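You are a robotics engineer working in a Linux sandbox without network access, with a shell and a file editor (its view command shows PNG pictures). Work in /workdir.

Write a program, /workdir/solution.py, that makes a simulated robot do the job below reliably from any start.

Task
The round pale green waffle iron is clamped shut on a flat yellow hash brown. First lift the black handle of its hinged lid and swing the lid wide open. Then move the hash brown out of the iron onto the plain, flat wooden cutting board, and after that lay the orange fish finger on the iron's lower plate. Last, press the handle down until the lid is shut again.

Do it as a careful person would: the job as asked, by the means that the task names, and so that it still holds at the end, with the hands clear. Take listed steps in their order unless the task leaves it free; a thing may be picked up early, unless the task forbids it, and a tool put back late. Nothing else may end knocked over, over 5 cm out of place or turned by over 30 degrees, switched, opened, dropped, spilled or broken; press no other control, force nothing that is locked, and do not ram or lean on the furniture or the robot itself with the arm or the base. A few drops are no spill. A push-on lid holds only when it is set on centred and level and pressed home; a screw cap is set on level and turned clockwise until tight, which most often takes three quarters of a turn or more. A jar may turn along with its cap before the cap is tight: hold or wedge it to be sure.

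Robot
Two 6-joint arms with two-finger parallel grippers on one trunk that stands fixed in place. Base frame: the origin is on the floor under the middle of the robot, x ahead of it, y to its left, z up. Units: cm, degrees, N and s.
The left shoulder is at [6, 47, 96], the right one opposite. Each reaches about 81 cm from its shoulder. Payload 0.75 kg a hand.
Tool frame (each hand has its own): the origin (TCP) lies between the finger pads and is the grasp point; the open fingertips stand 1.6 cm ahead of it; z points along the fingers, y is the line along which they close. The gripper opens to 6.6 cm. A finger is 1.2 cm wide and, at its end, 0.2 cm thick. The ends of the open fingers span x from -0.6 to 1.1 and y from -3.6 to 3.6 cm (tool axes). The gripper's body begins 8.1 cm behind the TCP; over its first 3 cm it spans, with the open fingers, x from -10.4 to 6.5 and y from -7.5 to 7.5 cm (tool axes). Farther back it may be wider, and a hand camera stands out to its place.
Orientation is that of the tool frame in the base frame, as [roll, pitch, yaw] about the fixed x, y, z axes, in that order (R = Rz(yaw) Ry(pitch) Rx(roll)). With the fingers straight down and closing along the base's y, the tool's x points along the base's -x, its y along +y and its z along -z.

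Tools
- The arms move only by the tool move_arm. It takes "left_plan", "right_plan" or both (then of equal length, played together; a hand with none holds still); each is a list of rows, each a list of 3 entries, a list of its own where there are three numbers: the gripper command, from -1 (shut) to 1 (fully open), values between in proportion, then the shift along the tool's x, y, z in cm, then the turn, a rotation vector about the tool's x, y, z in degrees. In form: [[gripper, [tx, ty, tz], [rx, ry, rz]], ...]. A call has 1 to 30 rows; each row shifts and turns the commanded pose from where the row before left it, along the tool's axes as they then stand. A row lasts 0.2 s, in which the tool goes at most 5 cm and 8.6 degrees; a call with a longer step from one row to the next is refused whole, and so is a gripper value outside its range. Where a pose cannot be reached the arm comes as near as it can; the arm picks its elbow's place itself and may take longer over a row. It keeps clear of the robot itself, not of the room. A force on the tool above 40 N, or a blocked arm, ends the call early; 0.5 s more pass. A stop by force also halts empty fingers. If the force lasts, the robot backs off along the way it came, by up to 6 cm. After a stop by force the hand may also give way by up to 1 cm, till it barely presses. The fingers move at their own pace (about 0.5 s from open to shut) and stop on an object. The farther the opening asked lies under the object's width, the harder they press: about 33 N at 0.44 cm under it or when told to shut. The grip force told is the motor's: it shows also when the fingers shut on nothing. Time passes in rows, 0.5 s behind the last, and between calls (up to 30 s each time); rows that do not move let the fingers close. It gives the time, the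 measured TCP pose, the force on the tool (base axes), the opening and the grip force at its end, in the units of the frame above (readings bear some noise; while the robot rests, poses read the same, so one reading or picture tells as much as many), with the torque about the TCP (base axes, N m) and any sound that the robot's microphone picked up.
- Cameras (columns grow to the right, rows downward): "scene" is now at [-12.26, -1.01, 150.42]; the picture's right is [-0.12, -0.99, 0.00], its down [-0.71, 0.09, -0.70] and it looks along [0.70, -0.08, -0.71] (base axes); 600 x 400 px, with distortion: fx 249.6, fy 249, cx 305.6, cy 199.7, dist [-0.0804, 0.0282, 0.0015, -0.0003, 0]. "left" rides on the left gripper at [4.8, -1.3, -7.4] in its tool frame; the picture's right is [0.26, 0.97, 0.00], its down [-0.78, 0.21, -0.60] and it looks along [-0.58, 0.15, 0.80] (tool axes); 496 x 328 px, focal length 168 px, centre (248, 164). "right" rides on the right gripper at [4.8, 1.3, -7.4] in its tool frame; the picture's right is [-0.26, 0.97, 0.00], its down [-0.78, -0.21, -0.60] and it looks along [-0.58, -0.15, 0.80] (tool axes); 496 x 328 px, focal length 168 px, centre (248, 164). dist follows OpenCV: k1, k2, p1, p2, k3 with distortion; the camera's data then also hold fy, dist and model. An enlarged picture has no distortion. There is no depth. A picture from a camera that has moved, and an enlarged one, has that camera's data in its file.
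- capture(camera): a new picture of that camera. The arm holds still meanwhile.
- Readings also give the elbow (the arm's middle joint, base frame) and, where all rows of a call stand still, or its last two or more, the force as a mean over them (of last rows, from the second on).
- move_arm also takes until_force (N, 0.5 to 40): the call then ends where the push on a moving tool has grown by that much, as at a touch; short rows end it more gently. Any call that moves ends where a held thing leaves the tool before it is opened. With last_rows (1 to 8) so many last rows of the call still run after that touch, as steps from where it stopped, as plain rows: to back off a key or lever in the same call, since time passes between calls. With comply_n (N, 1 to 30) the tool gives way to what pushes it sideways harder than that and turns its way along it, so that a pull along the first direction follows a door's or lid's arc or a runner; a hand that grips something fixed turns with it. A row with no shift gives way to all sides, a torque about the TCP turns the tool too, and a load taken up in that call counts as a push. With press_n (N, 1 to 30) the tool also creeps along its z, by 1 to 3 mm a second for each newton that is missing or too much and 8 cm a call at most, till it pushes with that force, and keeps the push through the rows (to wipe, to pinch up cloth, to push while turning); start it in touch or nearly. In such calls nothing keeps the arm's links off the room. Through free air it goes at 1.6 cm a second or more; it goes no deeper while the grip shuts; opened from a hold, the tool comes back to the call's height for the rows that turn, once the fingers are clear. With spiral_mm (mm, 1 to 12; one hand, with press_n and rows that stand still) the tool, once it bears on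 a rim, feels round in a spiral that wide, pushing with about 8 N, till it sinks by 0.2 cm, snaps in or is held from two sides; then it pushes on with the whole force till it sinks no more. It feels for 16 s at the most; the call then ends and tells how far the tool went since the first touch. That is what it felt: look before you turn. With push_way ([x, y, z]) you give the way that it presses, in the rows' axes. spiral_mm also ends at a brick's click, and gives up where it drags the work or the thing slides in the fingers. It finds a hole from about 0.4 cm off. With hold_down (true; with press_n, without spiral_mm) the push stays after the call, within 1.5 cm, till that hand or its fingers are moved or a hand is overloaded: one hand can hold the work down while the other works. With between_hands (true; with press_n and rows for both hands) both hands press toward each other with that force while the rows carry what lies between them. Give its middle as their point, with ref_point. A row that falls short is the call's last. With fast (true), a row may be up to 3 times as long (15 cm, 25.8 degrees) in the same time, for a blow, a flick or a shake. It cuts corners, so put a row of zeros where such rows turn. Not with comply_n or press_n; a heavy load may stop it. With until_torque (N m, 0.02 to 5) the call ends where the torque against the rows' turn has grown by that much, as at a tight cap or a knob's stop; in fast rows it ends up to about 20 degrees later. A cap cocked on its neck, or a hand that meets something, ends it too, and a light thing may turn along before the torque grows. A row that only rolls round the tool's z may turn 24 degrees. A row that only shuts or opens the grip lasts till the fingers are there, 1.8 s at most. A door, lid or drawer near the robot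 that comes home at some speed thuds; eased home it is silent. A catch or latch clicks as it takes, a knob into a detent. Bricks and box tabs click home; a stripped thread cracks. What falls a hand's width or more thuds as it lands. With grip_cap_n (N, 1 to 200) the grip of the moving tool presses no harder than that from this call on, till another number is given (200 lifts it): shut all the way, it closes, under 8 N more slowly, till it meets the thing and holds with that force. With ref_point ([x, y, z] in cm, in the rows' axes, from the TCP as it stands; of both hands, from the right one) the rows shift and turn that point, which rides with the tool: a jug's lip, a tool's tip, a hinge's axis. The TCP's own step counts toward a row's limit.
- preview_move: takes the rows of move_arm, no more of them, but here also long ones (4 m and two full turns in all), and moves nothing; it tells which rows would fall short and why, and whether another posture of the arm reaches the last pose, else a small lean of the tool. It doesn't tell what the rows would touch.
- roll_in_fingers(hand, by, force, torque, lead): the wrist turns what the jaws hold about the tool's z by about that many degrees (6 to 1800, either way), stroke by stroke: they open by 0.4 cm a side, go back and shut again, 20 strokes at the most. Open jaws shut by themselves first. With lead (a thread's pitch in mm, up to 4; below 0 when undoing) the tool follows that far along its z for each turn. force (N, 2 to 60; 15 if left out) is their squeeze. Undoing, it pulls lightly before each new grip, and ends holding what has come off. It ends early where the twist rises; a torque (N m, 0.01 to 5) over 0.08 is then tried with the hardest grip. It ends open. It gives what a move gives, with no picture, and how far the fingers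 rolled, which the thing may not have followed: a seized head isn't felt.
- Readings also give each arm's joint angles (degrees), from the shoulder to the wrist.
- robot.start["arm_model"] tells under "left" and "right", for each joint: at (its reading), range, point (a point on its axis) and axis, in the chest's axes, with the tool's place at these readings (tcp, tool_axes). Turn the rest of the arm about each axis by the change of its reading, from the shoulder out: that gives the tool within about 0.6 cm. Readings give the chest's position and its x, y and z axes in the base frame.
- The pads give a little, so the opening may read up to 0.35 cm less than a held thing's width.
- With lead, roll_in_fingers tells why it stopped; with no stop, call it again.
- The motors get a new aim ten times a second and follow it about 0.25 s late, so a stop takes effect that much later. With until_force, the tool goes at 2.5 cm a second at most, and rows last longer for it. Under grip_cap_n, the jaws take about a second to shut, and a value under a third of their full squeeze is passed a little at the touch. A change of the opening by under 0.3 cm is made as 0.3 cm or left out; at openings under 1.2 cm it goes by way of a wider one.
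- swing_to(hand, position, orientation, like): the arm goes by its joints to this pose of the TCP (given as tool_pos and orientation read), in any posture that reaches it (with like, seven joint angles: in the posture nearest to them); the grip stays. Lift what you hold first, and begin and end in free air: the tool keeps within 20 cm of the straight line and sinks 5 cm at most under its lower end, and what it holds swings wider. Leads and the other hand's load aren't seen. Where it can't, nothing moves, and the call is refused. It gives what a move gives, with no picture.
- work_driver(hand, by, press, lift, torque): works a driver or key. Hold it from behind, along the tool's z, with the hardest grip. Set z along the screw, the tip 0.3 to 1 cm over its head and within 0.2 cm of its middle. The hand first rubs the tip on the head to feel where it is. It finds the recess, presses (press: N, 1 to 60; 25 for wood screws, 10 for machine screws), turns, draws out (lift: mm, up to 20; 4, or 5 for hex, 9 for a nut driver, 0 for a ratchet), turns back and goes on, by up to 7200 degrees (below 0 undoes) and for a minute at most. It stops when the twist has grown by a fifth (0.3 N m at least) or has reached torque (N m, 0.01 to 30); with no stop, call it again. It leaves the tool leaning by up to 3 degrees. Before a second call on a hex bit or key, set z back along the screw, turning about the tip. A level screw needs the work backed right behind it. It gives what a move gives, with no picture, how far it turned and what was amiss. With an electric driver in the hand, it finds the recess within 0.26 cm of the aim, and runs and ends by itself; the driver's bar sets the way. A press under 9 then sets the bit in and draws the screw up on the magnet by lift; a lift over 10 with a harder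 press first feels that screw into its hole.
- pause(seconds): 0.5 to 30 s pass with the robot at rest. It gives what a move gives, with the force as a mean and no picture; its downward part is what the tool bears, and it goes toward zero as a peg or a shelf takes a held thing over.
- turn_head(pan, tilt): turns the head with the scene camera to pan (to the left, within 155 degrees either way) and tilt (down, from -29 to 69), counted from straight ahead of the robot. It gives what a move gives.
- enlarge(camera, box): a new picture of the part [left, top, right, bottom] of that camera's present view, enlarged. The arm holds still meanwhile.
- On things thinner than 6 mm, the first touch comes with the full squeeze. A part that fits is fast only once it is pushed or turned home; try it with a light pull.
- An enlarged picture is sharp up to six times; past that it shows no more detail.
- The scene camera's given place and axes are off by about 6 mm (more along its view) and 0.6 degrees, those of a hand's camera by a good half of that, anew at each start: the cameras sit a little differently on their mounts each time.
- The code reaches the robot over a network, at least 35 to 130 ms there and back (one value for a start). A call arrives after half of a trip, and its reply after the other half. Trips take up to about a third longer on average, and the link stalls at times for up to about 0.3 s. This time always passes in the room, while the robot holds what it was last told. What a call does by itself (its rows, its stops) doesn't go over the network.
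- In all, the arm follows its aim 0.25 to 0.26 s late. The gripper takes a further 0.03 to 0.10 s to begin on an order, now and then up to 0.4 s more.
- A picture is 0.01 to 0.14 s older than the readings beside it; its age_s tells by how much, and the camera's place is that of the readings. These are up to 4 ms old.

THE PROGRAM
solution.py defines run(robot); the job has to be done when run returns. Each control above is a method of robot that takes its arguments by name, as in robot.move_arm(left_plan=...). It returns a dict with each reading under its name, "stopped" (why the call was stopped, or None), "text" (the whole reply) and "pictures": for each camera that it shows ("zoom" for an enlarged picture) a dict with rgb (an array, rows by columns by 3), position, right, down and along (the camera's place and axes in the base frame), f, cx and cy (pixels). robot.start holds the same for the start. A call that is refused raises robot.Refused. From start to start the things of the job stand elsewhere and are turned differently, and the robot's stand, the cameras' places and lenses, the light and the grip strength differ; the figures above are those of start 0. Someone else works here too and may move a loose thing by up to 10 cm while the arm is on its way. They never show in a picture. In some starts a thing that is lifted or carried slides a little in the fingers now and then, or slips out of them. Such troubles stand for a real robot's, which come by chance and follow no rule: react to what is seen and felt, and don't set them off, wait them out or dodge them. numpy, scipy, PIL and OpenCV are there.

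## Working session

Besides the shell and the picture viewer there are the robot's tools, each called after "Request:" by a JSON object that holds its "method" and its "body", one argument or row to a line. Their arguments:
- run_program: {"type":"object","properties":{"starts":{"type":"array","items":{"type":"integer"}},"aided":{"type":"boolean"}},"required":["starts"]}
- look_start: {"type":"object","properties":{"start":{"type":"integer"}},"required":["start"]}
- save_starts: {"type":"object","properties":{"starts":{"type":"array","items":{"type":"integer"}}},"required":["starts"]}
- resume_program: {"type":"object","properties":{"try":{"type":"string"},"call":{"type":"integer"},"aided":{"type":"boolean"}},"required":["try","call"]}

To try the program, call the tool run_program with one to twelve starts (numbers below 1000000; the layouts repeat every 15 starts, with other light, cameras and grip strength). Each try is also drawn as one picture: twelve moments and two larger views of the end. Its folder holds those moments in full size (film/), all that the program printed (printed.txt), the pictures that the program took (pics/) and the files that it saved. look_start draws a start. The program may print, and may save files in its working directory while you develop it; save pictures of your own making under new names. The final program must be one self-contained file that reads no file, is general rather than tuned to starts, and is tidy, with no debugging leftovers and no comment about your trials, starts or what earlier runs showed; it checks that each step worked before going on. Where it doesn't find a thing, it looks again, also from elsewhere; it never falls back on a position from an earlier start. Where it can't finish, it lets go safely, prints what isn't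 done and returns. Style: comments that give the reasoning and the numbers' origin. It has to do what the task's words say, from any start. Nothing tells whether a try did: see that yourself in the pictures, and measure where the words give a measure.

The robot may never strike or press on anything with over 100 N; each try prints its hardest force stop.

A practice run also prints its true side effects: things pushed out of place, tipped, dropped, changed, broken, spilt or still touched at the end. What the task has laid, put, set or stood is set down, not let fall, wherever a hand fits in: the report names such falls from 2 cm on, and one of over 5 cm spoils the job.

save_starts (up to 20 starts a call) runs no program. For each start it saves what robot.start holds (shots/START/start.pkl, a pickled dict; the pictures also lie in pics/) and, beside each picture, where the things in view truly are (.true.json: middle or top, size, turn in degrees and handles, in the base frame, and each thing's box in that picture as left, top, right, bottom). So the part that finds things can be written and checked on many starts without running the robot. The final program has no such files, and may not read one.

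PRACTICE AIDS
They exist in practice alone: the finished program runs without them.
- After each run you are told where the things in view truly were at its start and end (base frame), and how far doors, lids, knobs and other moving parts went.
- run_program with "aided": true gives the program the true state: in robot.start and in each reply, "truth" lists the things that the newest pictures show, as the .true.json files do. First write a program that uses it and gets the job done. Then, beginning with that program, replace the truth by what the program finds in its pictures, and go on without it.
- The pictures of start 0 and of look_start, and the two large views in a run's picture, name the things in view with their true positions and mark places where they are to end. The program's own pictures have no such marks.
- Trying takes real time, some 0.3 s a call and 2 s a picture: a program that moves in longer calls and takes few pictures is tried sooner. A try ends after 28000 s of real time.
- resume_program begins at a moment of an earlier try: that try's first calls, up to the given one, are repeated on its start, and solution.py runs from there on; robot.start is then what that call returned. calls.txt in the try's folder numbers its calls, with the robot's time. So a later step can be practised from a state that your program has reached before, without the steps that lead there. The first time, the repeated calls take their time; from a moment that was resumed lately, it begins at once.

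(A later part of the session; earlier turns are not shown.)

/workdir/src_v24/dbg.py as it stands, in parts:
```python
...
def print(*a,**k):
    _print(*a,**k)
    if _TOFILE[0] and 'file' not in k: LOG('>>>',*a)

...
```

Request:
{"method": "run_program", "body": {
  "starts": [60,61,62,63,64,65,66,67,68,69,70,71]
}}

```text
start 60: the program ran to its end; ended at 174 s after 129 calls; force stops 0; side effects: none; picture: runs/026_start60/film.png
truly, at the start (base frame, cm): waffle iron lid middle [46.8, 2.0, 99.5], turned to -0.0 degrees (shut 0.0, open 100.0); small wooden board top [44.0, 23.0, 92.2], turned 0.0 degrees; fish finger middle [44.1, -13.3, 91.8], turned 79.0 degrees; small wooden board middle [44.0, 23.0, 91.6], turned 0.0 degrees; juice glass middle [63.0, 59.0, 95.3], turned -90.0 degrees
truly, at the end (base frame, cm): waffle iron lid middle [46.4, 1.5, 99.5], turned to -0.0 degrees (shut 0.0, open 100.0); hash brown middle [43.8, 23.0, 93.0], turned -90.0 degrees; small wooden board top [44.0, 23.0, 92.2], turned 0.0 degrees; fish finger middle [46.4, 1.6, 96.6], turned 49.0 degrees; waffle iron top [46.6, 1.5, 95.8], turned -88.0 degrees; small wooden board middle [44.0, 23.0, 91.6], turned 0.0 degrees; juice glass middle [63.0, 59.0, 95.3], turned -90.0 degrees
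truly, parts that move: waffle iron lid turns from 0 (shut) to 100 (open) degrees: -0 at the start, -0 to 99 on the way, -0 at the end; waffle iron switch turns from -11 (shut) to 11 (open) degrees: -11 at the start, -11 to -11 on the way, -11 at the end; baking unit top drawer slides from 0 (shut) to 370 (open) mm: 0 at the start, 0 to 0 on the way, 0 at the end; vacuum canister pump slides from 0 (shut) to 26 (open) mm: -0 at the start, -0 to -0 on the way, -0 at the end
Done.

start 61: the program ran to its end; ended at 196 s after 146 calls; force stops 0; side effects: none; picture: runs/026_start61/film.png
truly, at the start (base frame, cm): waffle iron lid middle [46.8, 7.0, 99.5], turned to -0.0 degrees (shut 0.0, open 100.0); small wooden board top [44.0, 28.0, 92.2], turned 0.0 degrees; fish finger middle [33.1, -7.0, 91.8], turned -142.0 degrees; small wooden board middle [44.0, 28.0, 91.6], turned 0.0 degrees; juice glass middle [63.0, 64.0, 95.3], turned -90.0 degrees
truly, at the end (base frame, cm): waffle iron lid middle [46.2, 6.0, 99.5], turned to -0.0 degrees (shut 0.0, open 100.0); hash brown middle [44.1, 28.1, 93.0], turned -84.0 degrees; small wooden board top [44.0, 28.1, 92.2], turned 0.0 degrees; fish finger middle [46.4, 6.3, 96.6], turned 138.0 degrees; waffle iron top [46.5, 6.0, 95.8], turned -89.0 degrees; small wooden board middle [44.0, 28.1, 91.6], turned 0.0 degrees; juice glass middle [63.0, 64.0, 95.3], turned -90.0 degrees; waffle iron switch middle [37.9, 7.3, 93.6], turned to -11.0 degrees (shut -11.0, open 11.0); walnut middle [62.8, 25.5, 92.9], turned -120.0 degrees
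truly, parts that move: waffle iron lid turns from 0 (shut) to 100 (open) degrees: -0 at the start, -0 to 98.5 on the way, -0 at the end; waffle iron switch turns from -11 (shut) to 11 (open) degrees: -11 at the start, -11 to -11 on the way, -11 at the end; baking unit top drawer slides from 0 (shut) to 370 (open) mm: 0 at the start, 0 to 0 on the way, 0 at the end; vacuum canister pump slides from 0 (shut) to 26 (open) mm: -0 at the start, -0 to -0 on the way, -0 at the end; baking unit middle drawer slides from 0 (shut) to 370 (open) mm: 0 at the start, 0 to 0 on the way, 0 at the end
Trying again: the fish finger is not where it was
Done.

start 62: the program ran to its end; ended at 185 s after 125 calls; force stops 0; side effects: none; picture: runs/026_start62/film.png
truly, at the start (base frame, cm): waffle iron lid middle [46.8, 2.0, 99.5], turned to -0.0 degrees (shut 0.0, open 100.0); small wooden board top [44.0, 23.0, 92.2], turned 0.0 degrees; fish finger middle [31.8, -7.3, 91.8], turned 93.0 degrees; small wooden board middle [44.0, 23.0, 91.6], turned 0.0 degrees; juice glass middle [63.0, 59.0, 95.3], turned -90.0 degrees
truly, at the end (base frame, cm): waffle iron lid middle [46.7, 2.0, 99.5], turned to -0.0 degrees (shut 0.0, open 100.0); hash brown middle [43.9, 23.0, 93.0], turned -90.0 degrees; small wooden board top [44.0, 23.0, 92.2], turned 0.0 degrees; fish finger middle [47.0, 1.9, 96.6], turned 134.0 degrees; waffle iron top [46.9, 2.0, 95.8], turned -90.0 degrees; small wooden board middle [44.0, 23.0, 91.6], turned 0.0 degrees; juice glass middle [63.0, 59.0, 95.3], turned -90.0 degrees
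truly, parts that move: waffle iron lid turns from 0 (shut) to 100 (open) degrees: -0 at the start, -0 to 97.7 on the way, -0 at the end; waffle iron switch turns from -11 (shut) to 11 (open) degrees: -11 at the start, -11 to -11 on the way, -11 at the end; baking unit top drawer slides from 0 (shut) to 370 (open) mm: 0 at the start, 0 to 0 on the way, 0 at the end; vacuum canister pump slides from 0 (shut) to 26 (open) mm: -0 at the start, -0 to -0 on the way, -0 at the end
Done.

start 63: the program ran to its end; ended at 207 s after 152 calls; force stops 0; side effects: none; picture: runs/026_start63/film.png
truly, at the start (base frame, cm): waffle iron lid middle [46.8, 2.0, 99.5], turned to -0.0 degrees (shut 0.0, open 100.0); small wooden board top [44.0, 23.0, 92.2], turned 0.0 degrees; fish finger middle [41.3, -9.9, 91.8], turned -173.0 degrees; small wooden board middle [44.0, 23.0, 91.6], turned 0.0 degrees; juice glass middle [63.0, 59.0, 95.3], turned -90.0 degrees
truly, at the end (base frame, cm): waffle iron lid middle [46.3, 1.3, 99.5], turned to -0.0 degrees (shut 0.0, open 100.0); hash brown middle [43.9, 23.0, 93.0], turned -93.0 degrees; small wooden board top [44.0, 23.0, 92.2], turned 0.0 degrees; fish finger middle [46.4, 1.5, 96.6], turned -130.0 degrees; waffle iron top [46.5, 1.3, 95.8], turned -88.0 degrees; small wooden board middle [44.0, 23.0, 91.6], turned 0.0 degrees; juice glass middle [63.0, 59.0, 95.3], turned -90.0 degrees
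truly, parts that move: waffle iron lid turns from 0 (shut) to 100 (open) degrees: -0 at the start, -0 to 98.3 on the way, -0 at the end; waffle iron switch turns from -11 (shut) to 11 (open) degrees: -11 at the start, -11 to -11 on the way, -11 at the end; baking unit top drawer slides from 0 (shut) to 370 (open) mm: 0 at the start, 0 to 0 on the way, 0 at the end; vacuum canister pump slides from 0 (shut) to 26 (open) mm: -0 at the start, -0 to -0 on the way, -0 at the end; utensil unit top drawer slides from 0 (shut) to 370 (open) mm: 0 at the start, 0 to 0 on the way, 0 at the end
Trying again: the fish finger is not where it was
Done.

start 64: the program ran to its end; ended at 176 s after 133 calls; force stops 0; side effects: none; picture: runs/026_start64/film.png
truly, at the start (base frame, cm): waffle iron lid middle [46.8, 2.0, 99.5], turned to -0.0 degrees (shut 0.0, open 100.0); small wooden board top [44.0, 23.0, 92.2], turned 0.0 degrees; fish finger middle [39.4, -12.8, 91.8], turned 30.0 degrees; small wooden board middle [44.0, 23.0, 91.6], turned 0.0 degrees; juice glass middle [63.0, 59.0, 95.3], turned -90.0 degrees
truly, at the end (base frame, cm): waffle iron lid middle [46.5, 1.6, 99.5], turned to -0.0 degrees (shut 0.0, open 100.0); hash brown middle [44.1, 23.1, 93.0], turned -93.0 degrees; small wooden board top [44.0, 23.0, 92.2], turned 0.0 degrees; fish finger middle [46.7, 1.5, 96.6], turned 71.0 degrees; waffle iron top [46.7, 1.6, 95.8], turned -88.0 degrees; small wooden board middle [44.0, 23.0, 91.6], turned 0.0 degrees; juice glass middle [63.0, 59.0, 95.3], turned -90.0 degrees; utensil unit top drawer middle [49.5, 61.8, 77.1], slid to 0.0 (shut 0.0, open 37.0)
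truly, parts that move: waffle iron lid turns from 0 (shut) to 100 (open) degrees: -0 at the start, -0 to 98.1 on the way, -0 at the end; waffle iron switch turns from -11 (shut) to 11 (open) degrees: -11 at the start, -11 to -11 on the way, -11 at the end; baking unit top drawer slides from 0 (shut) to 370 (open) mm: 0 at the start, 0 to 0 on the way, 0 at the end; vacuum canister pump slides from 0 (shut) to 26 (open) mm: -0 at the start, -0 to -0 on the way, -0 at the end; utensil unit top drawer slides from 0 (shut) to 370 (open) mm: 0 at the start, 0 to 0 on the way, 0 at the end
Done.

start 65: the program ran to its end; ended at 199 s after 139 calls; force stops 0; side effects: none; picture: runs/026_start65/film.png
truly, at the start (base frame, cm): waffle iron lid middle [46.8, 2.0, 99.5], turned to -0.0 degrees (shut 0.0, open 100.0); small wooden board top [44.0, 23.0, 92.2], turned 0.0 degrees; fish finger middle [34.8, -10.6, 91.8], turned 121.0 degrees; small wooden board middle [44.0, 23.0, 91.6], turned 0.0 degrees; juice glass middle [63.0, 59.0, 95.3], turned -90.0 degrees
truly, at the end (base frame, cm): waffle iron lid middle [47.1, 2.0, 99.5], turned to -0.0 degrees (shut 0.0, open 100.0); hash brown middle [43.6, 23.0, 93.0], turned -90.0 degrees; small wooden board top [44.0, 23.0, 92.2], turned 0.0 degrees; fish finger middle [47.1, 2.1, 96.6], turned 135.0 degrees; waffle iron top [47.3, 2.0, 95.8], turned -90.0 degrees; small wooden board middle [44.0, 23.0, 91.6], turned 0.0 degrees; juice glass middle [63.0, 59.0, 95.3], turned -90.0 degrees
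truly, parts that move: waffle iron lid turns from 0 (shut) to 100 (open) degrees: -0 at the start, -0 to 96.2 on the way, -0 at the end; waffle iron switch turns from -11 (shut) to 11 (open) degrees: -11 at the start, -11 to -10.9 on the way, -11 at the end; baking unit top drawer slides from 0 (shut) to 370 (open) mm: 0 at the start, 0 to 0 on the way, 0 at the end; vacuum canister pump slides from 0 (shut) to 26 (open) mm: -0 at the start, -0 to -0 on the way, -0 at the end
Done.

start 66: the program ran to its end; ended at 183 s after 131 calls; force stops 0; side effects: none; picture: runs/026_start66/film.png
truly, at the start (base frame, cm): waffle iron lid middle [46.8, 2.0, 99.5], turned to -0.0 degrees (shut 0.0, open 100.0); small wooden board top [44.0, 23.0, 92.2], turned 0.0 degrees; fish finger middle [43.1, -8.6, 91.8], turned 178.0 degrees; small wooden board middle [44.0, 23.0, 91.6], turned 0.0 degrees; juice glass middle [63.0, 59.0, 95.3], turned -90.0 degrees
truly, at the end (base frame, cm): waffle iron lid middle [46.5, 1.4, 99.5], turned to -0.0 degrees (shut 0.0, open 100.0); hash brown middle [44.2, 23.2, 93.0], turned -89.0 degrees; small wooden board top [44.0, 23.0, 92.2], turned 0.0 degrees; fish finger middle [46.8, 1.5, 96.6], turned -128.0 degrees; waffle iron top [46.8, 1.4, 95.8], turned -88.0 degrees; small wooden board middle [44.0, 23.0, 91.6], turned 0.0 degrees; juice glass middle [63.0, 59.0, 95.3], turned -90.0 degrees
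truly, parts that move: waffle iron lid turns from 0 (shut) to 100 (open) degrees: -0 at the start, -0 to 96.8 on the way, -0 at the end; waffle iron switch turns from -11 (shut) to 11 (open) degrees: -11 at the start, -11 to -11 on the way, -11 at the end; baking unit top drawer slides from 0 (shut) to 370 (open) mm: 0 at the start, 0 to 0 on the way, 0 at the end; vacuum canister pump slides from 0 (shut) to 26 (open) mm: -0 at the start, -0 to -0 on the way, -0 at the end
Done.

start 67: the program ran to its end; ended at 174 s after 132 calls; force stops 0; side effects: none; picture: runs/026_start67/film.png
truly, at the start (base frame, cm): waffle iron lid middle [46.8, 2.0, 99.5], turned to -0.0 degrees (shut 0.0, open 100.0); small wooden board top [44.0, 23.0, 92.2], turned 0.0 degrees; fish finger middle [51.6, -12.9, 91.8], turned 87.0 degrees; waffle iron top [47.0, 2.0, 95.8], turned -90.0 degrees; small wooden board middle [44.0, 23.0, 91.6], turned 0.0 degrees; juice glass middle [63.0, 59.0, 95.3], turned -90.0 degrees
truly, at the end (base frame, cm): waffle iron lid middle [46.3, 1.3, 99.5], turned to -0.0 degrees (shut 0.0, open 100.0); hash brown middle [44.2, 23.1, 93.0], turned -92.0 degrees; small wooden board top [44.0, 23.0, 92.2], turned 0.0 degrees; fish finger middle [46.4, 1.1, 96.6], turned 50.0 degrees; waffle iron top [46.6, 1.3, 95.8], turned -89.0 degrees; small wooden board middle [44.0, 23.0, 91.6], turned 0.0 degrees; juice glass middle [63.0, 59.0, 95.3], turned -90.0 degrees
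truly, parts that move: waffle iron lid turns from 0 (shut) to 100 (open) degrees: -0 at the start, -0 to 96.8 on the way, -0 at the end; waffle iron switch turns from -11 (shut) to 11 (open) degrees: -11 at the start, -11 to -11 on the way, -11 at the end; baking unit top drawer slides from 0 (shut) to 370 (open) mm: 0 at the start, 0 to 0 on the way, 0 at the end; vacuum canister pump slides from 0 (shut) to 26 (open) mm: -0 at the start, -0 to -0 on the way, -0 at the end
Done.

start 68: the program ran to its end; ended at 183 s after 131 calls; force stops 0; side effects: none; picture: runs/026_start68/film.png
truly, at the start (base frame, cm): waffle iron lid middle [46.8, 2.0, 99.5], turned to -0.0 degrees (shut 0.0, open 100.0); small wooden board top [44.0, 23.0, 92.2], turned 0.0 degrees; fish finger middle [34.7, -15.0, 91.8], turned -14.0 degrees; small wooden board middle [44.0, 23.0, 91.6], turned 0.0 degrees; juice glass middle [63.0, 59.0, 95.3], turned -90.0 degrees
truly, at the end (base frame, cm): waffle iron lid middle [46.7, 2.0, 99.5], turned to -0.0 degrees (shut 0.0, open 100.0); hash brown middle [43.4, 22.8, 93.0], turned -90.0 degrees; small wooden board top [44.0, 23.0, 92.2], turned 0.0 degrees; fish finger middle [46.9, 2.1, 96.6], turned 48.0 degrees; waffle iron top [47.0, 2.0, 95.8], turned -90.0 degrees; small wooden board middle [44.0, 23.0, 91.6], turned 0.0 degrees; juice glass middle [63.0, 59.0, 95.3], turned -90.0 degrees
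truly, parts that move: waffle iron lid turns from 0 (shut) to 100 (open) degrees: -0 at the start, -0 to 100 on the way, -0 at the end; waffle iron switch turns from -11 (shut) to 11 (open) degrees: -11 at the start, -11 to -11 on the way, -11 at the end; baking unit top drawer slides from 0 (shut) to 370 (open) mm: 0 at the start, 0 to 0 on the way, 0 at the end; vacuum canister pump slides from 0 (shut) to 26 (open) mm: -0 at the start, -0 to -0 on the way, -0 at the end
Done.

start 69: the program ran to its end; ended at 195 s after 148 calls; force stops 0; side effects: none; picture: runs/026_start69/film.png
truly, at the start (base frame, cm): waffle iron lid middle [51.8, -3.0, 99.5], turned to -0.0 degrees (shut 0.0, open 100.0); small wooden board top [49.0, 18.0, 92.2], turned 0.0 degrees; fish finger middle [45.2, -18.5, 91.8], turned 50.0 degrees; small wooden board middle [49.0, 18.0, 91.6], turned 0.0 degrees; juice glass middle [68.0, 54.0, 95.3], turned -90.0 degrees
truly, at the end (base frame, cm): waffle iron lid middle [51.5, -2.7, 99.5], turned to -0.0 degrees (shut 0.0, open 100.0); hash brown middle [49.5, 18.2, 93.0], turned -92.0 degrees; small wooden board top [49.0, 18.0, 92.2], turned 0.0 degrees; fish finger middle [51.8, -3.0, 96.6], turned 21.0 degrees; small wooden board middle [49.0, 18.0, 91.6], turned 0.0 degrees; juice glass middle [68.0, 54.0, 95.3], turned -90.0 degrees
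truly, parts that move: waffle iron lid turns from 0 (shut) to 100 (open) degrees: -0 at the start, -0 to 96.7 on the way, -0 at the end; waffle iron switch turns from -11 (shut) to 11 (open) degrees: -11 at the start, -11 to -11 on the way, -11 at the end; baking unit top drawer slides from 0 (shut) to 370 (open) mm: 0 at the start, 0 to 0 on the way, 0 at the end
Trying again: the fish finger is not where it was
Done.

start 70: the program ran to its end; ended at 206 s after 148 calls; force stops 0; side effects: none; picture: runs/026_start70/film.png
truly, at the start (base frame, cm): waffle iron lid middle [46.8, 7.0, 99.5], turned to -0.0 degrees (shut 0.0, open 100.0); small wooden board top [44.0, 28.0, 92.2], turned 0.0 degrees; fish finger middle [33.2, -5.0, 91.8], turned -41.0 degrees; small wooden board middle [44.0, 28.0, 91.6], turned 0.0 degrees; juice glass middle [63.0, 64.0, 95.3], turned -90.0 degrees
truly, at the end (base frame, cm): waffle iron lid middle [46.8, 7.0, 99.5], turned to -0.0 degrees (shut 0.0, open 100.0); hash brown middle [44.0, 27.9, 93.0], turned -84.0 degrees; small wooden board top [44.0, 28.0, 92.2], turned 0.0 degrees; fish finger middle [47.2, 6.9, 96.6], turned -44.0 degrees; waffle iron top [47.0, 7.0, 95.8], turned -90.0 degrees; small wooden board middle [44.0, 28.0, 91.6], turned 0.0 degrees; juice glass middle [63.0, 64.0, 95.3], turned -90.0 degrees
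truly, parts that move: waffle iron lid turns from 0 (shut) to 100 (open) degrees: -0 at the start, -0 to 97.4 on the way, -0 at the end; waffle iron switch turns from -11 (shut) to 11 (open) degrees: -11 at the start, -11 to -11 on the way, -11 at the end; baking unit top drawer slides from 0 (shut) to 370 (open) mm: 0 at the start, 0 to 0 on the way, 0 at the end; vacuum canister pump slides from 0 (shut) to 26 (open) mm: -0 at the start, -0 to -0 on the way, -0 at the end
Trying again: the fish finger is not where it was
Done.

start 71: the program ran to its end; ended at 191 s after 137 calls; force stops 0; side effects: none; picture: runs/026_start71/film.png
truly, at the start (base frame, cm): waffle iron lid middle [46.8, 2.0, 99.5], turned to -0.0 degrees (shut 0.0, open 100.0); small wooden board top [44.0, 23.0, 92.2], turned 0.0 degrees; fish finger middle [41.9, -13.7, 91.8], turned -58.0 degrees; small wooden board middle [44.0, 23.0, 91.6], turned 0.0 degrees; juice glass middle [63.0, 59.0, 95.3], turned -90.0 degrees
truly, at the end (base frame, cm): waffle iron lid middle [46.3, 1.4, 99.5], turned to 0.0 degrees (shut 0.0, open 100.0); hash brown middle [44.2, 23.1, 93.0], turned -90.0 degrees; small wooden board top [44.0, 23.0, 92.2], turned 0.0 degrees; fish finger middle [46.9, 1.1, 96.6], turned -131.0 degrees; waffle iron top [46.6, 1.4, 95.8], turned -90.0 degrees; small wooden board middle [44.0, 23.0, 91.6], turned 0.0 degrees; juice glass middle [63.0, 59.0, 95.3], turned -90.0 degrees
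truly, parts that move: waffle iron lid turns from 0 (shut) to 100 (open) degrees: -0 at the start, -0 to 97.4 on the way, 0 at the end; waffle iron switch turns from -11 (shut) to 11 (open) degrees: -11 at the start, -11 to -11 on the way, -11 at the end; baking unit top drawer slides from 0 (shut) to 370 (open) mm: 0 at the start, 0 to 0 on the way, 0 at the end; vacuum canister pump slides from 0 (shut) to 26 (open) mm: -0 at the start, -0 to -0 on the way, -0 at the end
Done.
```

View /workdir/runs/026_start65/film.png

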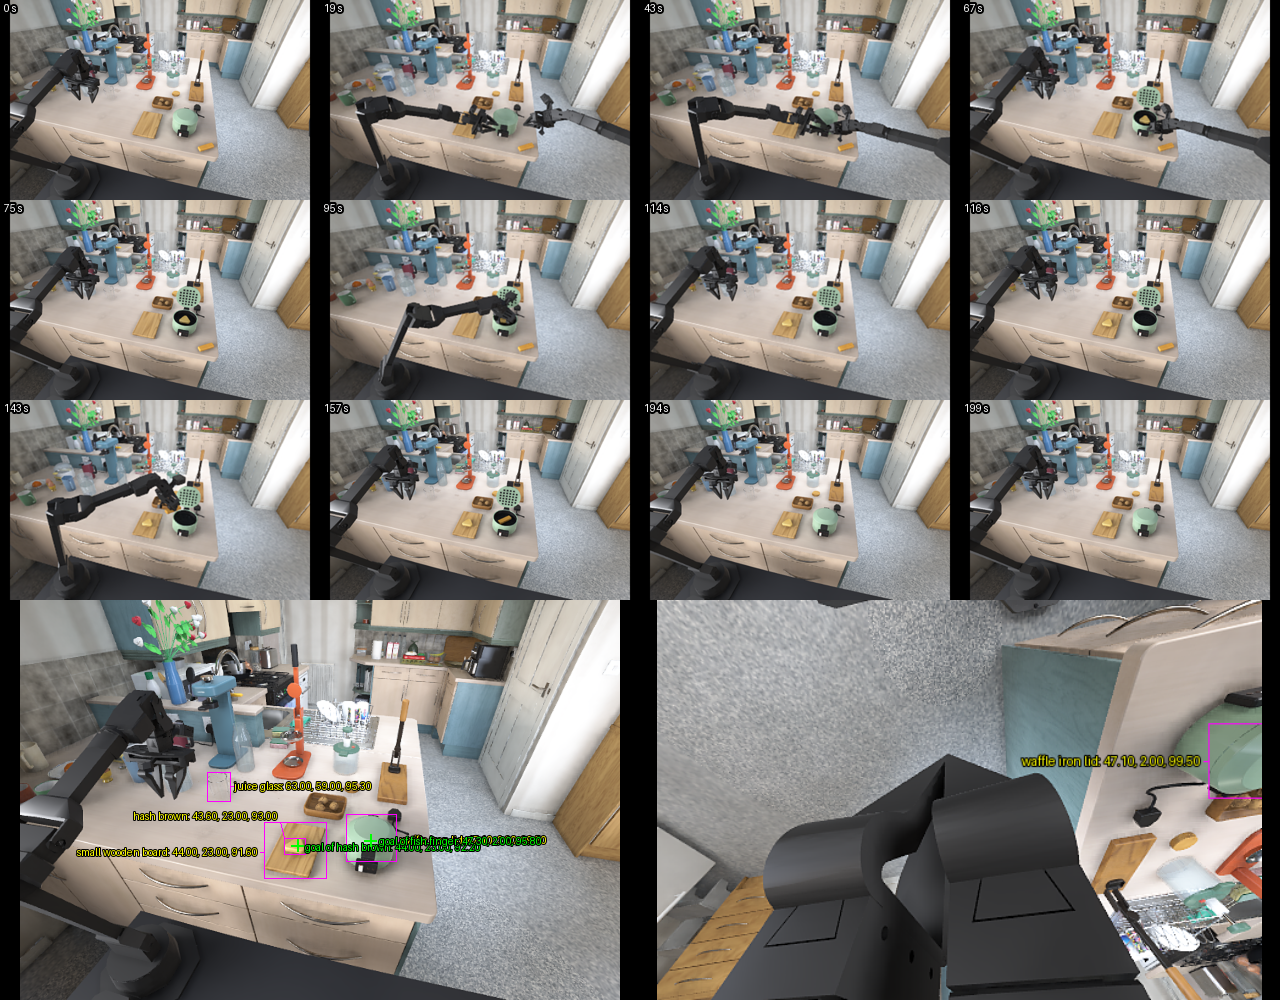

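```bash
cd /workdir; ls runs/026_start61 runs/026_start61/pics | head -90 | tr '\n' ' '; echo; sed -n 1,200p runs/026_start61/calls.txt | cut -c1-60 | sed -n 60,100p
```

```text
runs/026_start61: calls.txt film film.png pics printed.txt solution.py  runs/026_start61/pics: 000_left.json 000_left.png 000_right.json 000_right.png 000_scene.json 000_scene.png 001_scene.json 001_scene.png 002_zoom.json 002_zoom.png 005_left.json 005_left.png 008_left.json 008_left.png 011_left.json 011_left.png 016_right.json 016_right.png 019_right.json 019_right.png 021_right.json 021_right.png 049_scene.json 049_scene.png 050_zoom.json 050_zoom.png 051_scene.json 051_scene.png 052_zoom.json 052_zoom.png 053_scene.json 053_scene.png 054_zoom.json 054_zoom.png 055_scene.json 055_scene.png 056_zoom.json 056_zoom.png 060_left.json 060_left.png 063_left.json 063_left.png 065_left.json 065_left.png 070_left.json 070_left.png 076_left.json 076_left.png 079_left.json 079_left.png 086_scene.json 086_scene.png 087_zoom.json 087_zoom.png 088_scene.json 088_scene.png 089_zoom.json 089_zoom.png 090_scene.json 090_scene.png 091_zoom.json 091_zoom.png 092_scene.json 092_scene.png 093_zoom.json 093_zoom.png 094_scene.json 094_scene.png 095_zoom.json 095_zoom.png 099_right.json 099_right.png 103_right.json 103_right.png 106_scene.json 106_scene.png 107_zoom.json 107_zoom.png 108_scene.json 108_scene.png 109_zoom.json 
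60 85.8 s move_arm
61 87.4 s move_arm
62 90.7 s move_arm
63 90.8 s capture
64 93.6 s move_arm
65 93.7 s capture
66 94.5 s move_arm
67 96.5 s move_arm
68 97.8 s move_arm
69 99.8 s move_arm
70 102.2 s move_arm
71 102.2 s capture
72 102.4 s enlarge
73 102.6 s capture
74 102.8 s enlarge
75 103.1 s capture
76 103.2 s enlarge
77 104.1 s capture
78 104.3 s enlarge
79 104.5 s capture
80 104.7 s enlarge
81 111.1 s move_arm
82 114.7 s move_arm
83 114.7 s capture
84 116.2 s move_arm
85 117.4 s move_arm
86 117.4 s capture
87 119.5 s move_arm
88 122.5 s move_arm
89 122.5 s capture
90 122.6 s enlarge
91 122.8 s capture
92 123.0 s enlarge
93 127.1 s move_arm
94 131.3 s move_arm
95 131.3 s capture
96 132.8 s move_arm
97 134.0 s move_arm
98 134.0 s capture
99 135.5 s move_arm
100 135.5 s capture
```

```bash
cd /workdir && cat > tmp/retry.py <<'EOF'
import sys,glob,cv2,numpy as np,re
rows=[]
for r in sys.argv[1:]:
    P=sorted(glob.glob(f'runs/{r}/pics/*.png')); kinds=[p.split('_')[-1][:-4] for p in P]
    # groups of hand pictures, each followed by scene pictures
    groups=[];cur=[]
    for i,k in enumerate(kinds[3:],3):
        if k in('left','right'): cur.append(i)
        elif cur: groups.append(cur);cur=[]
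    g=groups[2]; print(r,[len(x) for x in groups])
    pick=[g[0]-2,g[0],g[-1],groups[3][0]-2]
    ims=[]
    for n,i in enumerate(pick):
        im=cv2.imread(P[i])
        if kinds[i]=='scene': im=im[130:330,200:500]
        im=cv2.resize(im,(300,200)); cv2.putText(im,r[4:]+' '+P[i].split('/')[-1][:-4],(3,14),0,0.45,(0,0,255),1); ims.append(im)
    rows.append(np.hstack(ims))
cv2.imwrite('tmp/retry.png',np.vstack(rows))
EOF
python3 tmp/retry.py 026_start61 026_start63 026_start69 026_start70; cat runs/026_start65/calls.txt | sed -n 1,60p | awk '{printf "%s:%s:%s ",$1,$2,substr($4,1,1)}'
```

```text
026_start61 [6, 6, 2, 6, 3]
026_start63 [6, 6, 3, 6, 3]
026_start69 [4, 6, 3, 6, 3]
026_start70 [6, 6, 3, 6, 3]
1:0.3:c 2:0.6:e 3:4.6:m 4:8.2:m 5:8.3:c 6:9.3:m 7:9.4:c 8:10.9:m 9:12.4:m 10:12.6:c 11:13.5:m 12:15.1:m 13:19.3:m 14:19.4:c 15:20.9:m 16:21.0:c 17:21.9:m 18:23.2:m 19:25.0:m 20:26.9:m 21:28.7:m 22:30.1:m 23:32.0:m 24:33.0:m 25:35.4:m 26:36.6:m 27:38.8:m 28:40.3:m 29:42.7:m 30:44.3:m 31:46.9:m 32:48.7:m 33:50.4:m 34:57.0:m 35:60.4:m 36:62.5:m 37:67.5:m 38:69.9:m 39:73.5:m 40:73.6:c 41:73.8:e 42:74.2:c 43:74.4:e 44:74.7:c 45:74.9:e 46:75.3:c 47:75.6:e 48:80.2:m 49:84.4:m 50:84.5:c 51:85.9:m 52:87.4:m 53:87.5:c 54:89.3:m 55:89.4:c 56:90.3:m 57:92.1:m 58:92.2:c 59:94.5:m 60:96.6:m 
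```

View /workdir/tmp/retry.png

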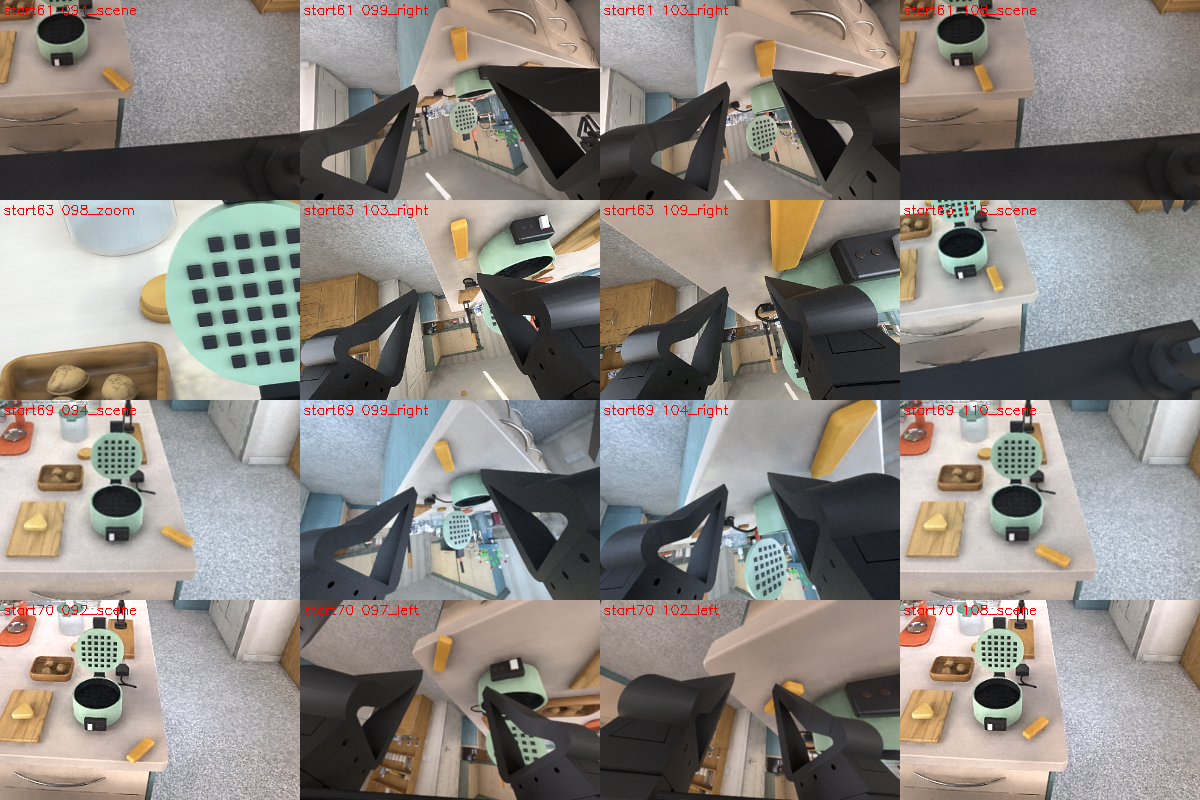

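```bash
cd /workdir && cp solution.py final_026.py && printf 'def run(robot):\n    pass\n' > solution.py; cat runs/026_start65/calls.txt | sed -n 60,140p | awk '{printf "%s:%s:%s ",$1,$2,substr($4,1,1)}'
```

```text
60:96.6:m 61:100.2:m 62:100.4:c 63:103.2:m 64:103.4:c 65:104.5:m 66:105.3:m 67:107.3:m 68:108.9:m 69:111.0:m 70:113.7:m 71:113.8:c 72:114.0:e 73:114.4:c 74:114.6:e 75:114.9:c 76:115.2:e 77:116.2:c 78:116.4:e 79:116.7:c 80:116.9:e 81:120.9:m 82:125.8:m 83:125.9:c 84:127.4:m 85:128.7:m 86:128.8:c 87:130.2:m 88:130.3:c 89:131.2:m 90:132.1:m 91:132.9:m 92:134.7:m 93:134.8:c 94:135.9:m 95:138.3:m 96:139.7:m 97:142.7:m 98:142.9:c 99:145.8:m 100:145.9:c 101:146.8:m 102:148.9:m 103:150.1:m 104:152.1:m 105:155.7:m 106:155.8:c 107:156.0:e 108:156.3:c 109:156.5:e 110:156.8:c 111:157.1:e 112:158.7:m 113:164.2:m 114:164.3:c 115:165.2:m 116:165.4:c 117:166.9:m 118:168.3:m 119:168.5:c 120:169.4:m 121:171.1:m 122:177.7:m 123:182.1:m 124:183.1:m 125:184.3:m 126:185.8:m 127:187.4:m 128:189.0:m 129:191.0:m 130:194.1:m 131:194.2:c 132:194.4:e 133:194.7:c 134:194.9:e 135:197.5:c 136:197.7:e 137:198.0:c 138:198.2:e 139:199.2:e 
```

Request:
{"method": "resume_program", "body": {
  "try": "026_start65",
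  "call": 39
}}

```text
start 65: the program ran to its end; ended at 74 s after 0 calls; force stops 0; side effects: none; picture: runs/027_start65/film.png
truly, at the start (base frame, cm): waffle iron lid middle [46.8, 2.0, 99.5], turned to -0.0 degrees (shut 0.0, open 100.0); small wooden board top [44.0, 23.0, 92.2], turned 0.0 degrees; fish finger middle [34.8, -10.6, 91.8], turned 121.0 degrees; small wooden board middle [44.0, 23.0, 91.6], turned 0.0 degrees; juice glass middle [63.0, 59.0, 95.3], turned -90.0 degrees
truly, at the end (base frame, cm): waffle iron lid middle [57.1, 2.0, 106.3], turned to 96.1 degrees (shut 0.0, open 100.0); hash brown middle [47.6, 2.1, 96.6], turned -90.0 degrees; small wooden board top [44.0, 23.0, 92.2], turned 0.0 degrees; fish finger middle [34.8, -10.6, 91.8], turned 121.0 degrees; waffle iron top [47.4, 2.0, 95.8], turned -90.0 degrees; small wooden board middle [44.0, 23.0, 91.6], turned 0.0 degrees; juice glass middle [63.0, 59.0, 95.3], turned -90.0 degrees
truly, parts that move: waffle iron lid turns from 0 (shut) to 100 (open) degrees: -0 at the start, -0 to 96.1 on the way, 96.1 at the end; waffle iron switch turns from -11 (shut) to 11 (open) degrees: -11 at the start, -11 to -11 on the way, -11 at the end; baking unit top drawer slides from 0 (shut) to 370 (open) mm: 0 at the start, 0 to 0 on the way, 0 at the end; vacuum canister pump slides from 0 (shut) to 26 (open) mm: -0 at the start, -0 to -0 on the way, -0 at the end
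```

Request:
{"method": "resume_program", "body": {
  "try": "026_start65",
  "call": 105
}}

```text
start 65: the program ran to its end; ended at 155 s after 0 calls; force stops 0; side effects: none; picture: runs/028_start65/film.png
truly, at the start (base frame, cm): waffle iron lid middle [46.8, 2.0, 99.5], turned to -0.0 degrees (shut 0.0, open 100.0); small wooden board top [44.0, 23.0, 92.2], turned 0.0 degrees; fish finger middle [34.8, -10.6, 91.8], turned 121.0 degrees; small wooden board middle [44.0, 23.0, 91.6], turned 0.0 degrees; juice glass middle [63.0, 59.0, 95.3], turned -90.0 degrees
truly, at the end (base frame, cm): waffle iron lid middle [57.1, 2.0, 106.3], turned to 96.1 degrees (shut 0.0, open 100.0); hash brown middle [43.6, 23.1, 93.0], turned -90.0 degrees; small wooden board top [44.0, 23.0, 92.2], turned 0.0 degrees; fish finger middle [47.3, 2.2, 96.6], turned 135.0 degrees; waffle iron top [47.4, 2.0, 95.8], turned -90.0 degrees; small wooden board middle [44.0, 23.0, 91.6], turned 0.0 degrees; juice glass middle [63.0, 59.0, 95.3], turned -90.0 degrees
truly, parts that move: waffle iron lid turns from 0 (shut) to 100 (open) degrees: -0 at the start, -0 to 96.1 on the way, 96.1 at the end; waffle iron switch turns from -11 (shut) to 11 (open) degrees: -11 at the start, -11 to -11 on the way, -11 at the end; baking unit top drawer slides from 0 (shut) to 370 (open) mm: 0 at the start, 0 to 0 on the way, 0 at the end
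```

```bash
cd /workdir && cat solution.py && ls -la final_026.py && cmp final_026.py runs/026_start65/solution.py && echo same-as-tried
```

```text
def run(robot):
    pass
-rw-r--r-- 1 agent agent 55389 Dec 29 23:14 final_026.py
same-as-tried
```

Request:
{"method": "resume_program", "body": {
  "try": "026_start65",
  "call": 127
}}

```text
start 65: the program ran to its end; ended at 187 s after 0 calls; force stops 0; side effects: waffle iron lid is still touched; picture: runs/029_start65/film.png
truly, at the start (base frame, cm): waffle iron lid middle [46.8, 2.0, 99.5], turned to -0.0 degrees (shut 0.0, open 100.0); small wooden board top [44.0, 23.0, 92.2], turned 0.0 degrees; fish finger middle [34.8, -10.6, 91.8], turned 121.0 degrees; small wooden board middle [44.0, 23.0, 91.6], turned 0.0 degrees; juice glass middle [63.0, 59.0, 95.3], turned -90.0 degrees
truly, at the end (base frame, cm): waffle iron lid middle [47.1, 2.0, 99.7], turned to 1.6 degrees (shut 0.0, open 100.0); hash brown middle [43.6, 23.1, 93.0], turned -90.0 degrees; fish finger middle [47.3, 2.1, 96.6], turned 135.0 degrees; waffle iron top [47.3, 2.0, 95.8], turned -89.0 degrees; waffle iron switch middle [38.8, 3.3, 93.6], turned to -11.0 degrees (shut -11.0, open 11.0); waffle iron middle [47.3, 2.0, 94.6], turned -89.0 degrees; waffle iron cord middle [55.2, -1.9, 94.4]; small wooden board middle [44.0, 23.0, 91.6], turned 0.0 degrees; baking unit top drawer middle [49.5, 11.8, 77.1], slid to 0.0 (shut 0.0, open 37.0); waffle iron plug middle [65.2, -5.0, 92.5], turned -89.0 degrees; walnut middle [65.0, 16.0, 92.9], turned 0.0 degrees; walnut middle [62.8, 20.5, 92.9], turned -120.0 degrees; oak nut tray middle [65.0, 19.0, 92.5], turned -90.0 degrees; walnut middle [67.2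, 20.5, 92.9], turned 120.0 degrees; oat biscuit middle [80.0, 11.6, 92.3], turned -90.0 degrees; oat biscuit middle [80.0, 12.0, 91.4], turned -90.0 degrees
truly, parts that move: waffle iron lid turns from 0 (shut) to 100 (open) degrees: -0 at the start, -0 to 96.2 on the way, 1.6 at the end; waffle iron switch turns from -11 (shut) to 11 (open) degrees: -11 at the start, -11 to -10.9 on the way, -11 at the end; baking unit top drawer slides from 0 (shut) to 370 (open) mm: 0 at the start, 0 to 0 on the way, 0 at the end
```

Request:
{"method": "resume_program", "body": {
  "try": "026_start65",
  "call": 123
}}

```text
start 65: the program ran to its end; ended at 182 s after 0 calls; force stops 0; side effects: waffle iron lid is still touched; picture: runs/030_start65/film.png
truly, at the start (base frame, cm): waffle iron lid middle [46.8, 2.0, 99.5], turned to -0.0 degrees (shut 0.0, open 100.0); small wooden board top [44.0, 23.0, 92.2], turned 0.0 degrees; fish finger middle [34.8, -10.6, 91.8], turned 121.0 degrees; small wooden board middle [44.0, 23.0, 91.6], turned 0.0 degrees; juice glass middle [63.0, 59.0, 95.3], turned -90.0 degrees
truly, at the end (base frame, cm): waffle iron lid middle [47.1, 2.0, 99.8], turned to 2.4 degrees (shut 0.0, open 100.0); hash brown middle [43.6, 23.1, 93.0], turned -90.0 degrees; fish finger middle [47.2, 2.2, 96.6], turned 135.0 degrees; waffle iron top [47.3, 2.0, 95.8], turned -90.0 degrees; waffle iron switch middle [38.8, 3.4, 93.6], turned to -11.0 degrees (shut -11.0, open 11.0); waffle iron middle [47.3, 2.0, 94.6], turned -90.0 degrees; waffle iron cord middle [55.2, -1.9, 94.4]; small wooden board middle [44.0, 23.0, 91.6], turned 0.0 degrees; baking unit top drawer middle [49.5, 11.8, 77.1], slid to 0.0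 (shut 0.0, open 37.0); waffle iron plug middle [65.2, -5.0, 92.5], turned -89.0 degrees; walnut middle [65.0, 16.0, 92.9], turned 0.0 degrees; walnut middle [62.8, 20.5, 92.9], turned -120.0 degrees; oak nut tray middle [65.0, 19.0, 92.5], turned -90.0 degrees; walnut middle [67.2, 20.5, 92.9], turned 120.0 degrees; oat biscuit middle [80.0, 11.6, 92.3], turned -90.0 degrees; oat biscuit middle [80.0, 12.0, 91.4], turned -90.0 degrees
truly, parts that move: waffle iron lid turns from 0 (shut) to 100 (open) degrees: -0 at the start, -0 to 96.2 on the way, 2.4 at the end; waffle iron switch turns from -11 (shut) to 11 (open) degrees: -11 at the start, -11 to -11 on the way, -11 at the end; baking unit top drawer slides from 0 (shut) to 370 (open) mm: 0 at the start, 0 to 0 on the way, 0 at the end
```

```bash
cd /workdir && cp final_026.py solution.py && ls runs/029_start65 runs/029_start65/film runs/029_start65/pics | tail -40 | tr '\n' ' '
```

```text
runs/029_start65: calls.txt film film.png printed.txt solution.py  runs/029_start65/film: 00_152s.png 01_152s.png 02_164s.png 03_164s.png 04_164s.png 05_177s.png 06_177s.png 07_187s.png 08_187s.png 09_187s.png 10_187s.png 11_187s.png ls: cannot access 'runs/029_start65/pics': No such file or directory
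```

View /workdir/runs/029_start65/film.png

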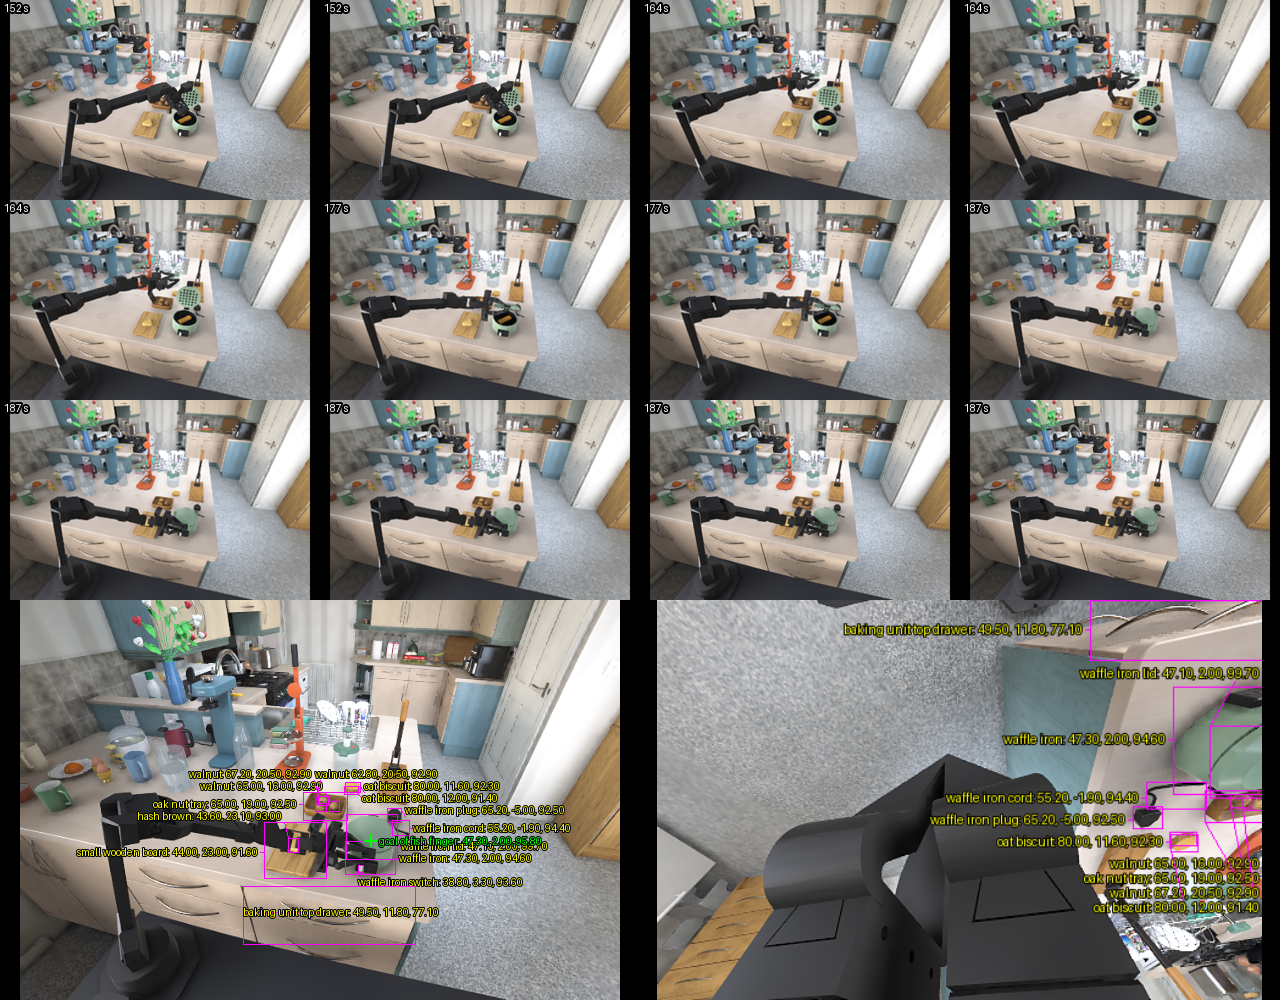

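```bash
cd /workdir && python3 -c "
import cv2,glob,numpy as np
a=cv2.imread(sorted(glob.glob('runs/030_start65/film/*'))[-1]); b=cv2.imread('runs/029_start65/film/11_187s.png'); print(a.shape,b.shape)
h,w=b.shape[:2]; s=w/600
c=[cv2.resize(i[int(195*s):int(285*s),int(275*s):int(395*s)],(600,450),interpolation=cv2.INTER_CUBIC) for i in (a,b)]
c=[(255*(i/255.)**0.6).astype('uint8') for i in c]
cv2.imwrite('tmp/sw.png',np.hstack(c))"; cmp solution.py final_026.py && echo restored; grep -h -A14 "sight" runs/025_start50/log.txt | tail -22 | sed -e 's/  */ /g' -e 's/ h \[.*t[0-9]* f .* t[0-9]*//' | cut -c1-190
```

```text
(400, 640, 3) (400, 640, 3)
restored
 dbg49 iron [47.49 1.44 90.06] -0.1 lid 96.5 a0.96 n1
 dbg50 fish finger [47.5 1.59 94.87] -49.2 t0 s1.00 a0.89
 dbg51 iron [47.49 1.44 90.06] -0.1 lid 96.5 a0.96 n1
230.4 l p[ 29.93 46.98 116.12] c-r[ 0.03 -0.04 0.22] F8 w6.56/0.1 q 86 7 114 lid 97.1 
235.9 l p[ 51.63 11.63 118.91] c-r[ 0.22 -0.19 0.28] F16 w6.56/0.2 q 94 112 31 lid 97.1 iron [47.2, 2.0, 94.6] -90.0 t0 
 dbg52 sight left [-1.16 -1.74 0.6 -4.08 -1.47 -3.77] 0.96
237.0 l p[ 52.03 11.39 118.33] c-r[-0.5 0.64 2.44] F8 w6.56/0.0 q 93 104 27 lid 97.1 iron [47.2, 2.0, 94.6] -90.0 t0 
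 dbg53 sight left [ 0.26 0.06 -0.14 0.33 0.38 -0.34] 0.95
238.6 l p[ 52.39 11.68 118.32] c-r[-0.6 0.42 2.31] F7 w3.16/0.0 q 93 103 26 lid 97.1 iron [47.2, 2.0, 94.6] -90.0 t0 
240.1 l p[ 55.86 5.95 114.38] c-r[ 0.01 -0.23 0.4 ] F16 w3.16/0.1 q 83 113 23 lid 97.1 iron [47.2, 2.0, 94.6] -90.0 t0 
 dbg54 sight left [-0.09 -0.03 0.27 -0.89 -0.5 -0.39] 0.82
241.2 l p[ 55.75 5.63 114.4 ] c-r[ 0.01 -0.12 0.19] F11 w3.16/0.2 q 83 114 22 lid 97.1 iron [47.2, 2.0, 94.6] -90.0 t0 
242.8 l p[ 58.04 2.44 114.06] c-r[-0.06 -0.12 0.21] F19 w3.16/0.1 q 72 104 19 lid 98.0 iron [47.2, 2.0, 94.6] -90.0 t0 
254.6 l p[38.65 2.62 98.52] c-r[-0.49 -0.1 -0.64] F8 w3.19/1.7 q 114 116 31 lid 1.9 iron [47.1, 2.1, 94.6] -90.0 t0 
255.6 l p[38.61 2.62 98.12] c-r[-0.45 -0.1 -0.74] F8 w3.21/1.4 q 114 117 32 lid 0.5 iron [47.1, 2.1, 94.6] -90.0 t0 heard: click
257.7 l p[ 36.9 9.08 100.76] c-r[-0.35 0.21 1.35] F15 w3.16/0.1 q 124 107 35 lid 0.1 iron [47.1, 2.1, 94.6] -90.0 t0 
260.9 l p[ 29.77 46.81 115.94] c-r[ 0.25 0.31 -0.02] F15 w3.16/0.1 q 86 2 114 lid 0.1 
 dbg55 iron [47.33 1.47 90.13] -0.4 lid 0.5 a0.93 n1
 dbg56 iron [47.32 1.47 90.15] -0.4 lid 0.5 a0.93 n1
 dbg57 cutting board [44.16 22.51 90.18] -0.4 t0 s1.00 a1.00
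 dbg58 hash brown [43.72 22.26 91.34] 56.2 t0 s1.00 a1.00
>>> Done.
```

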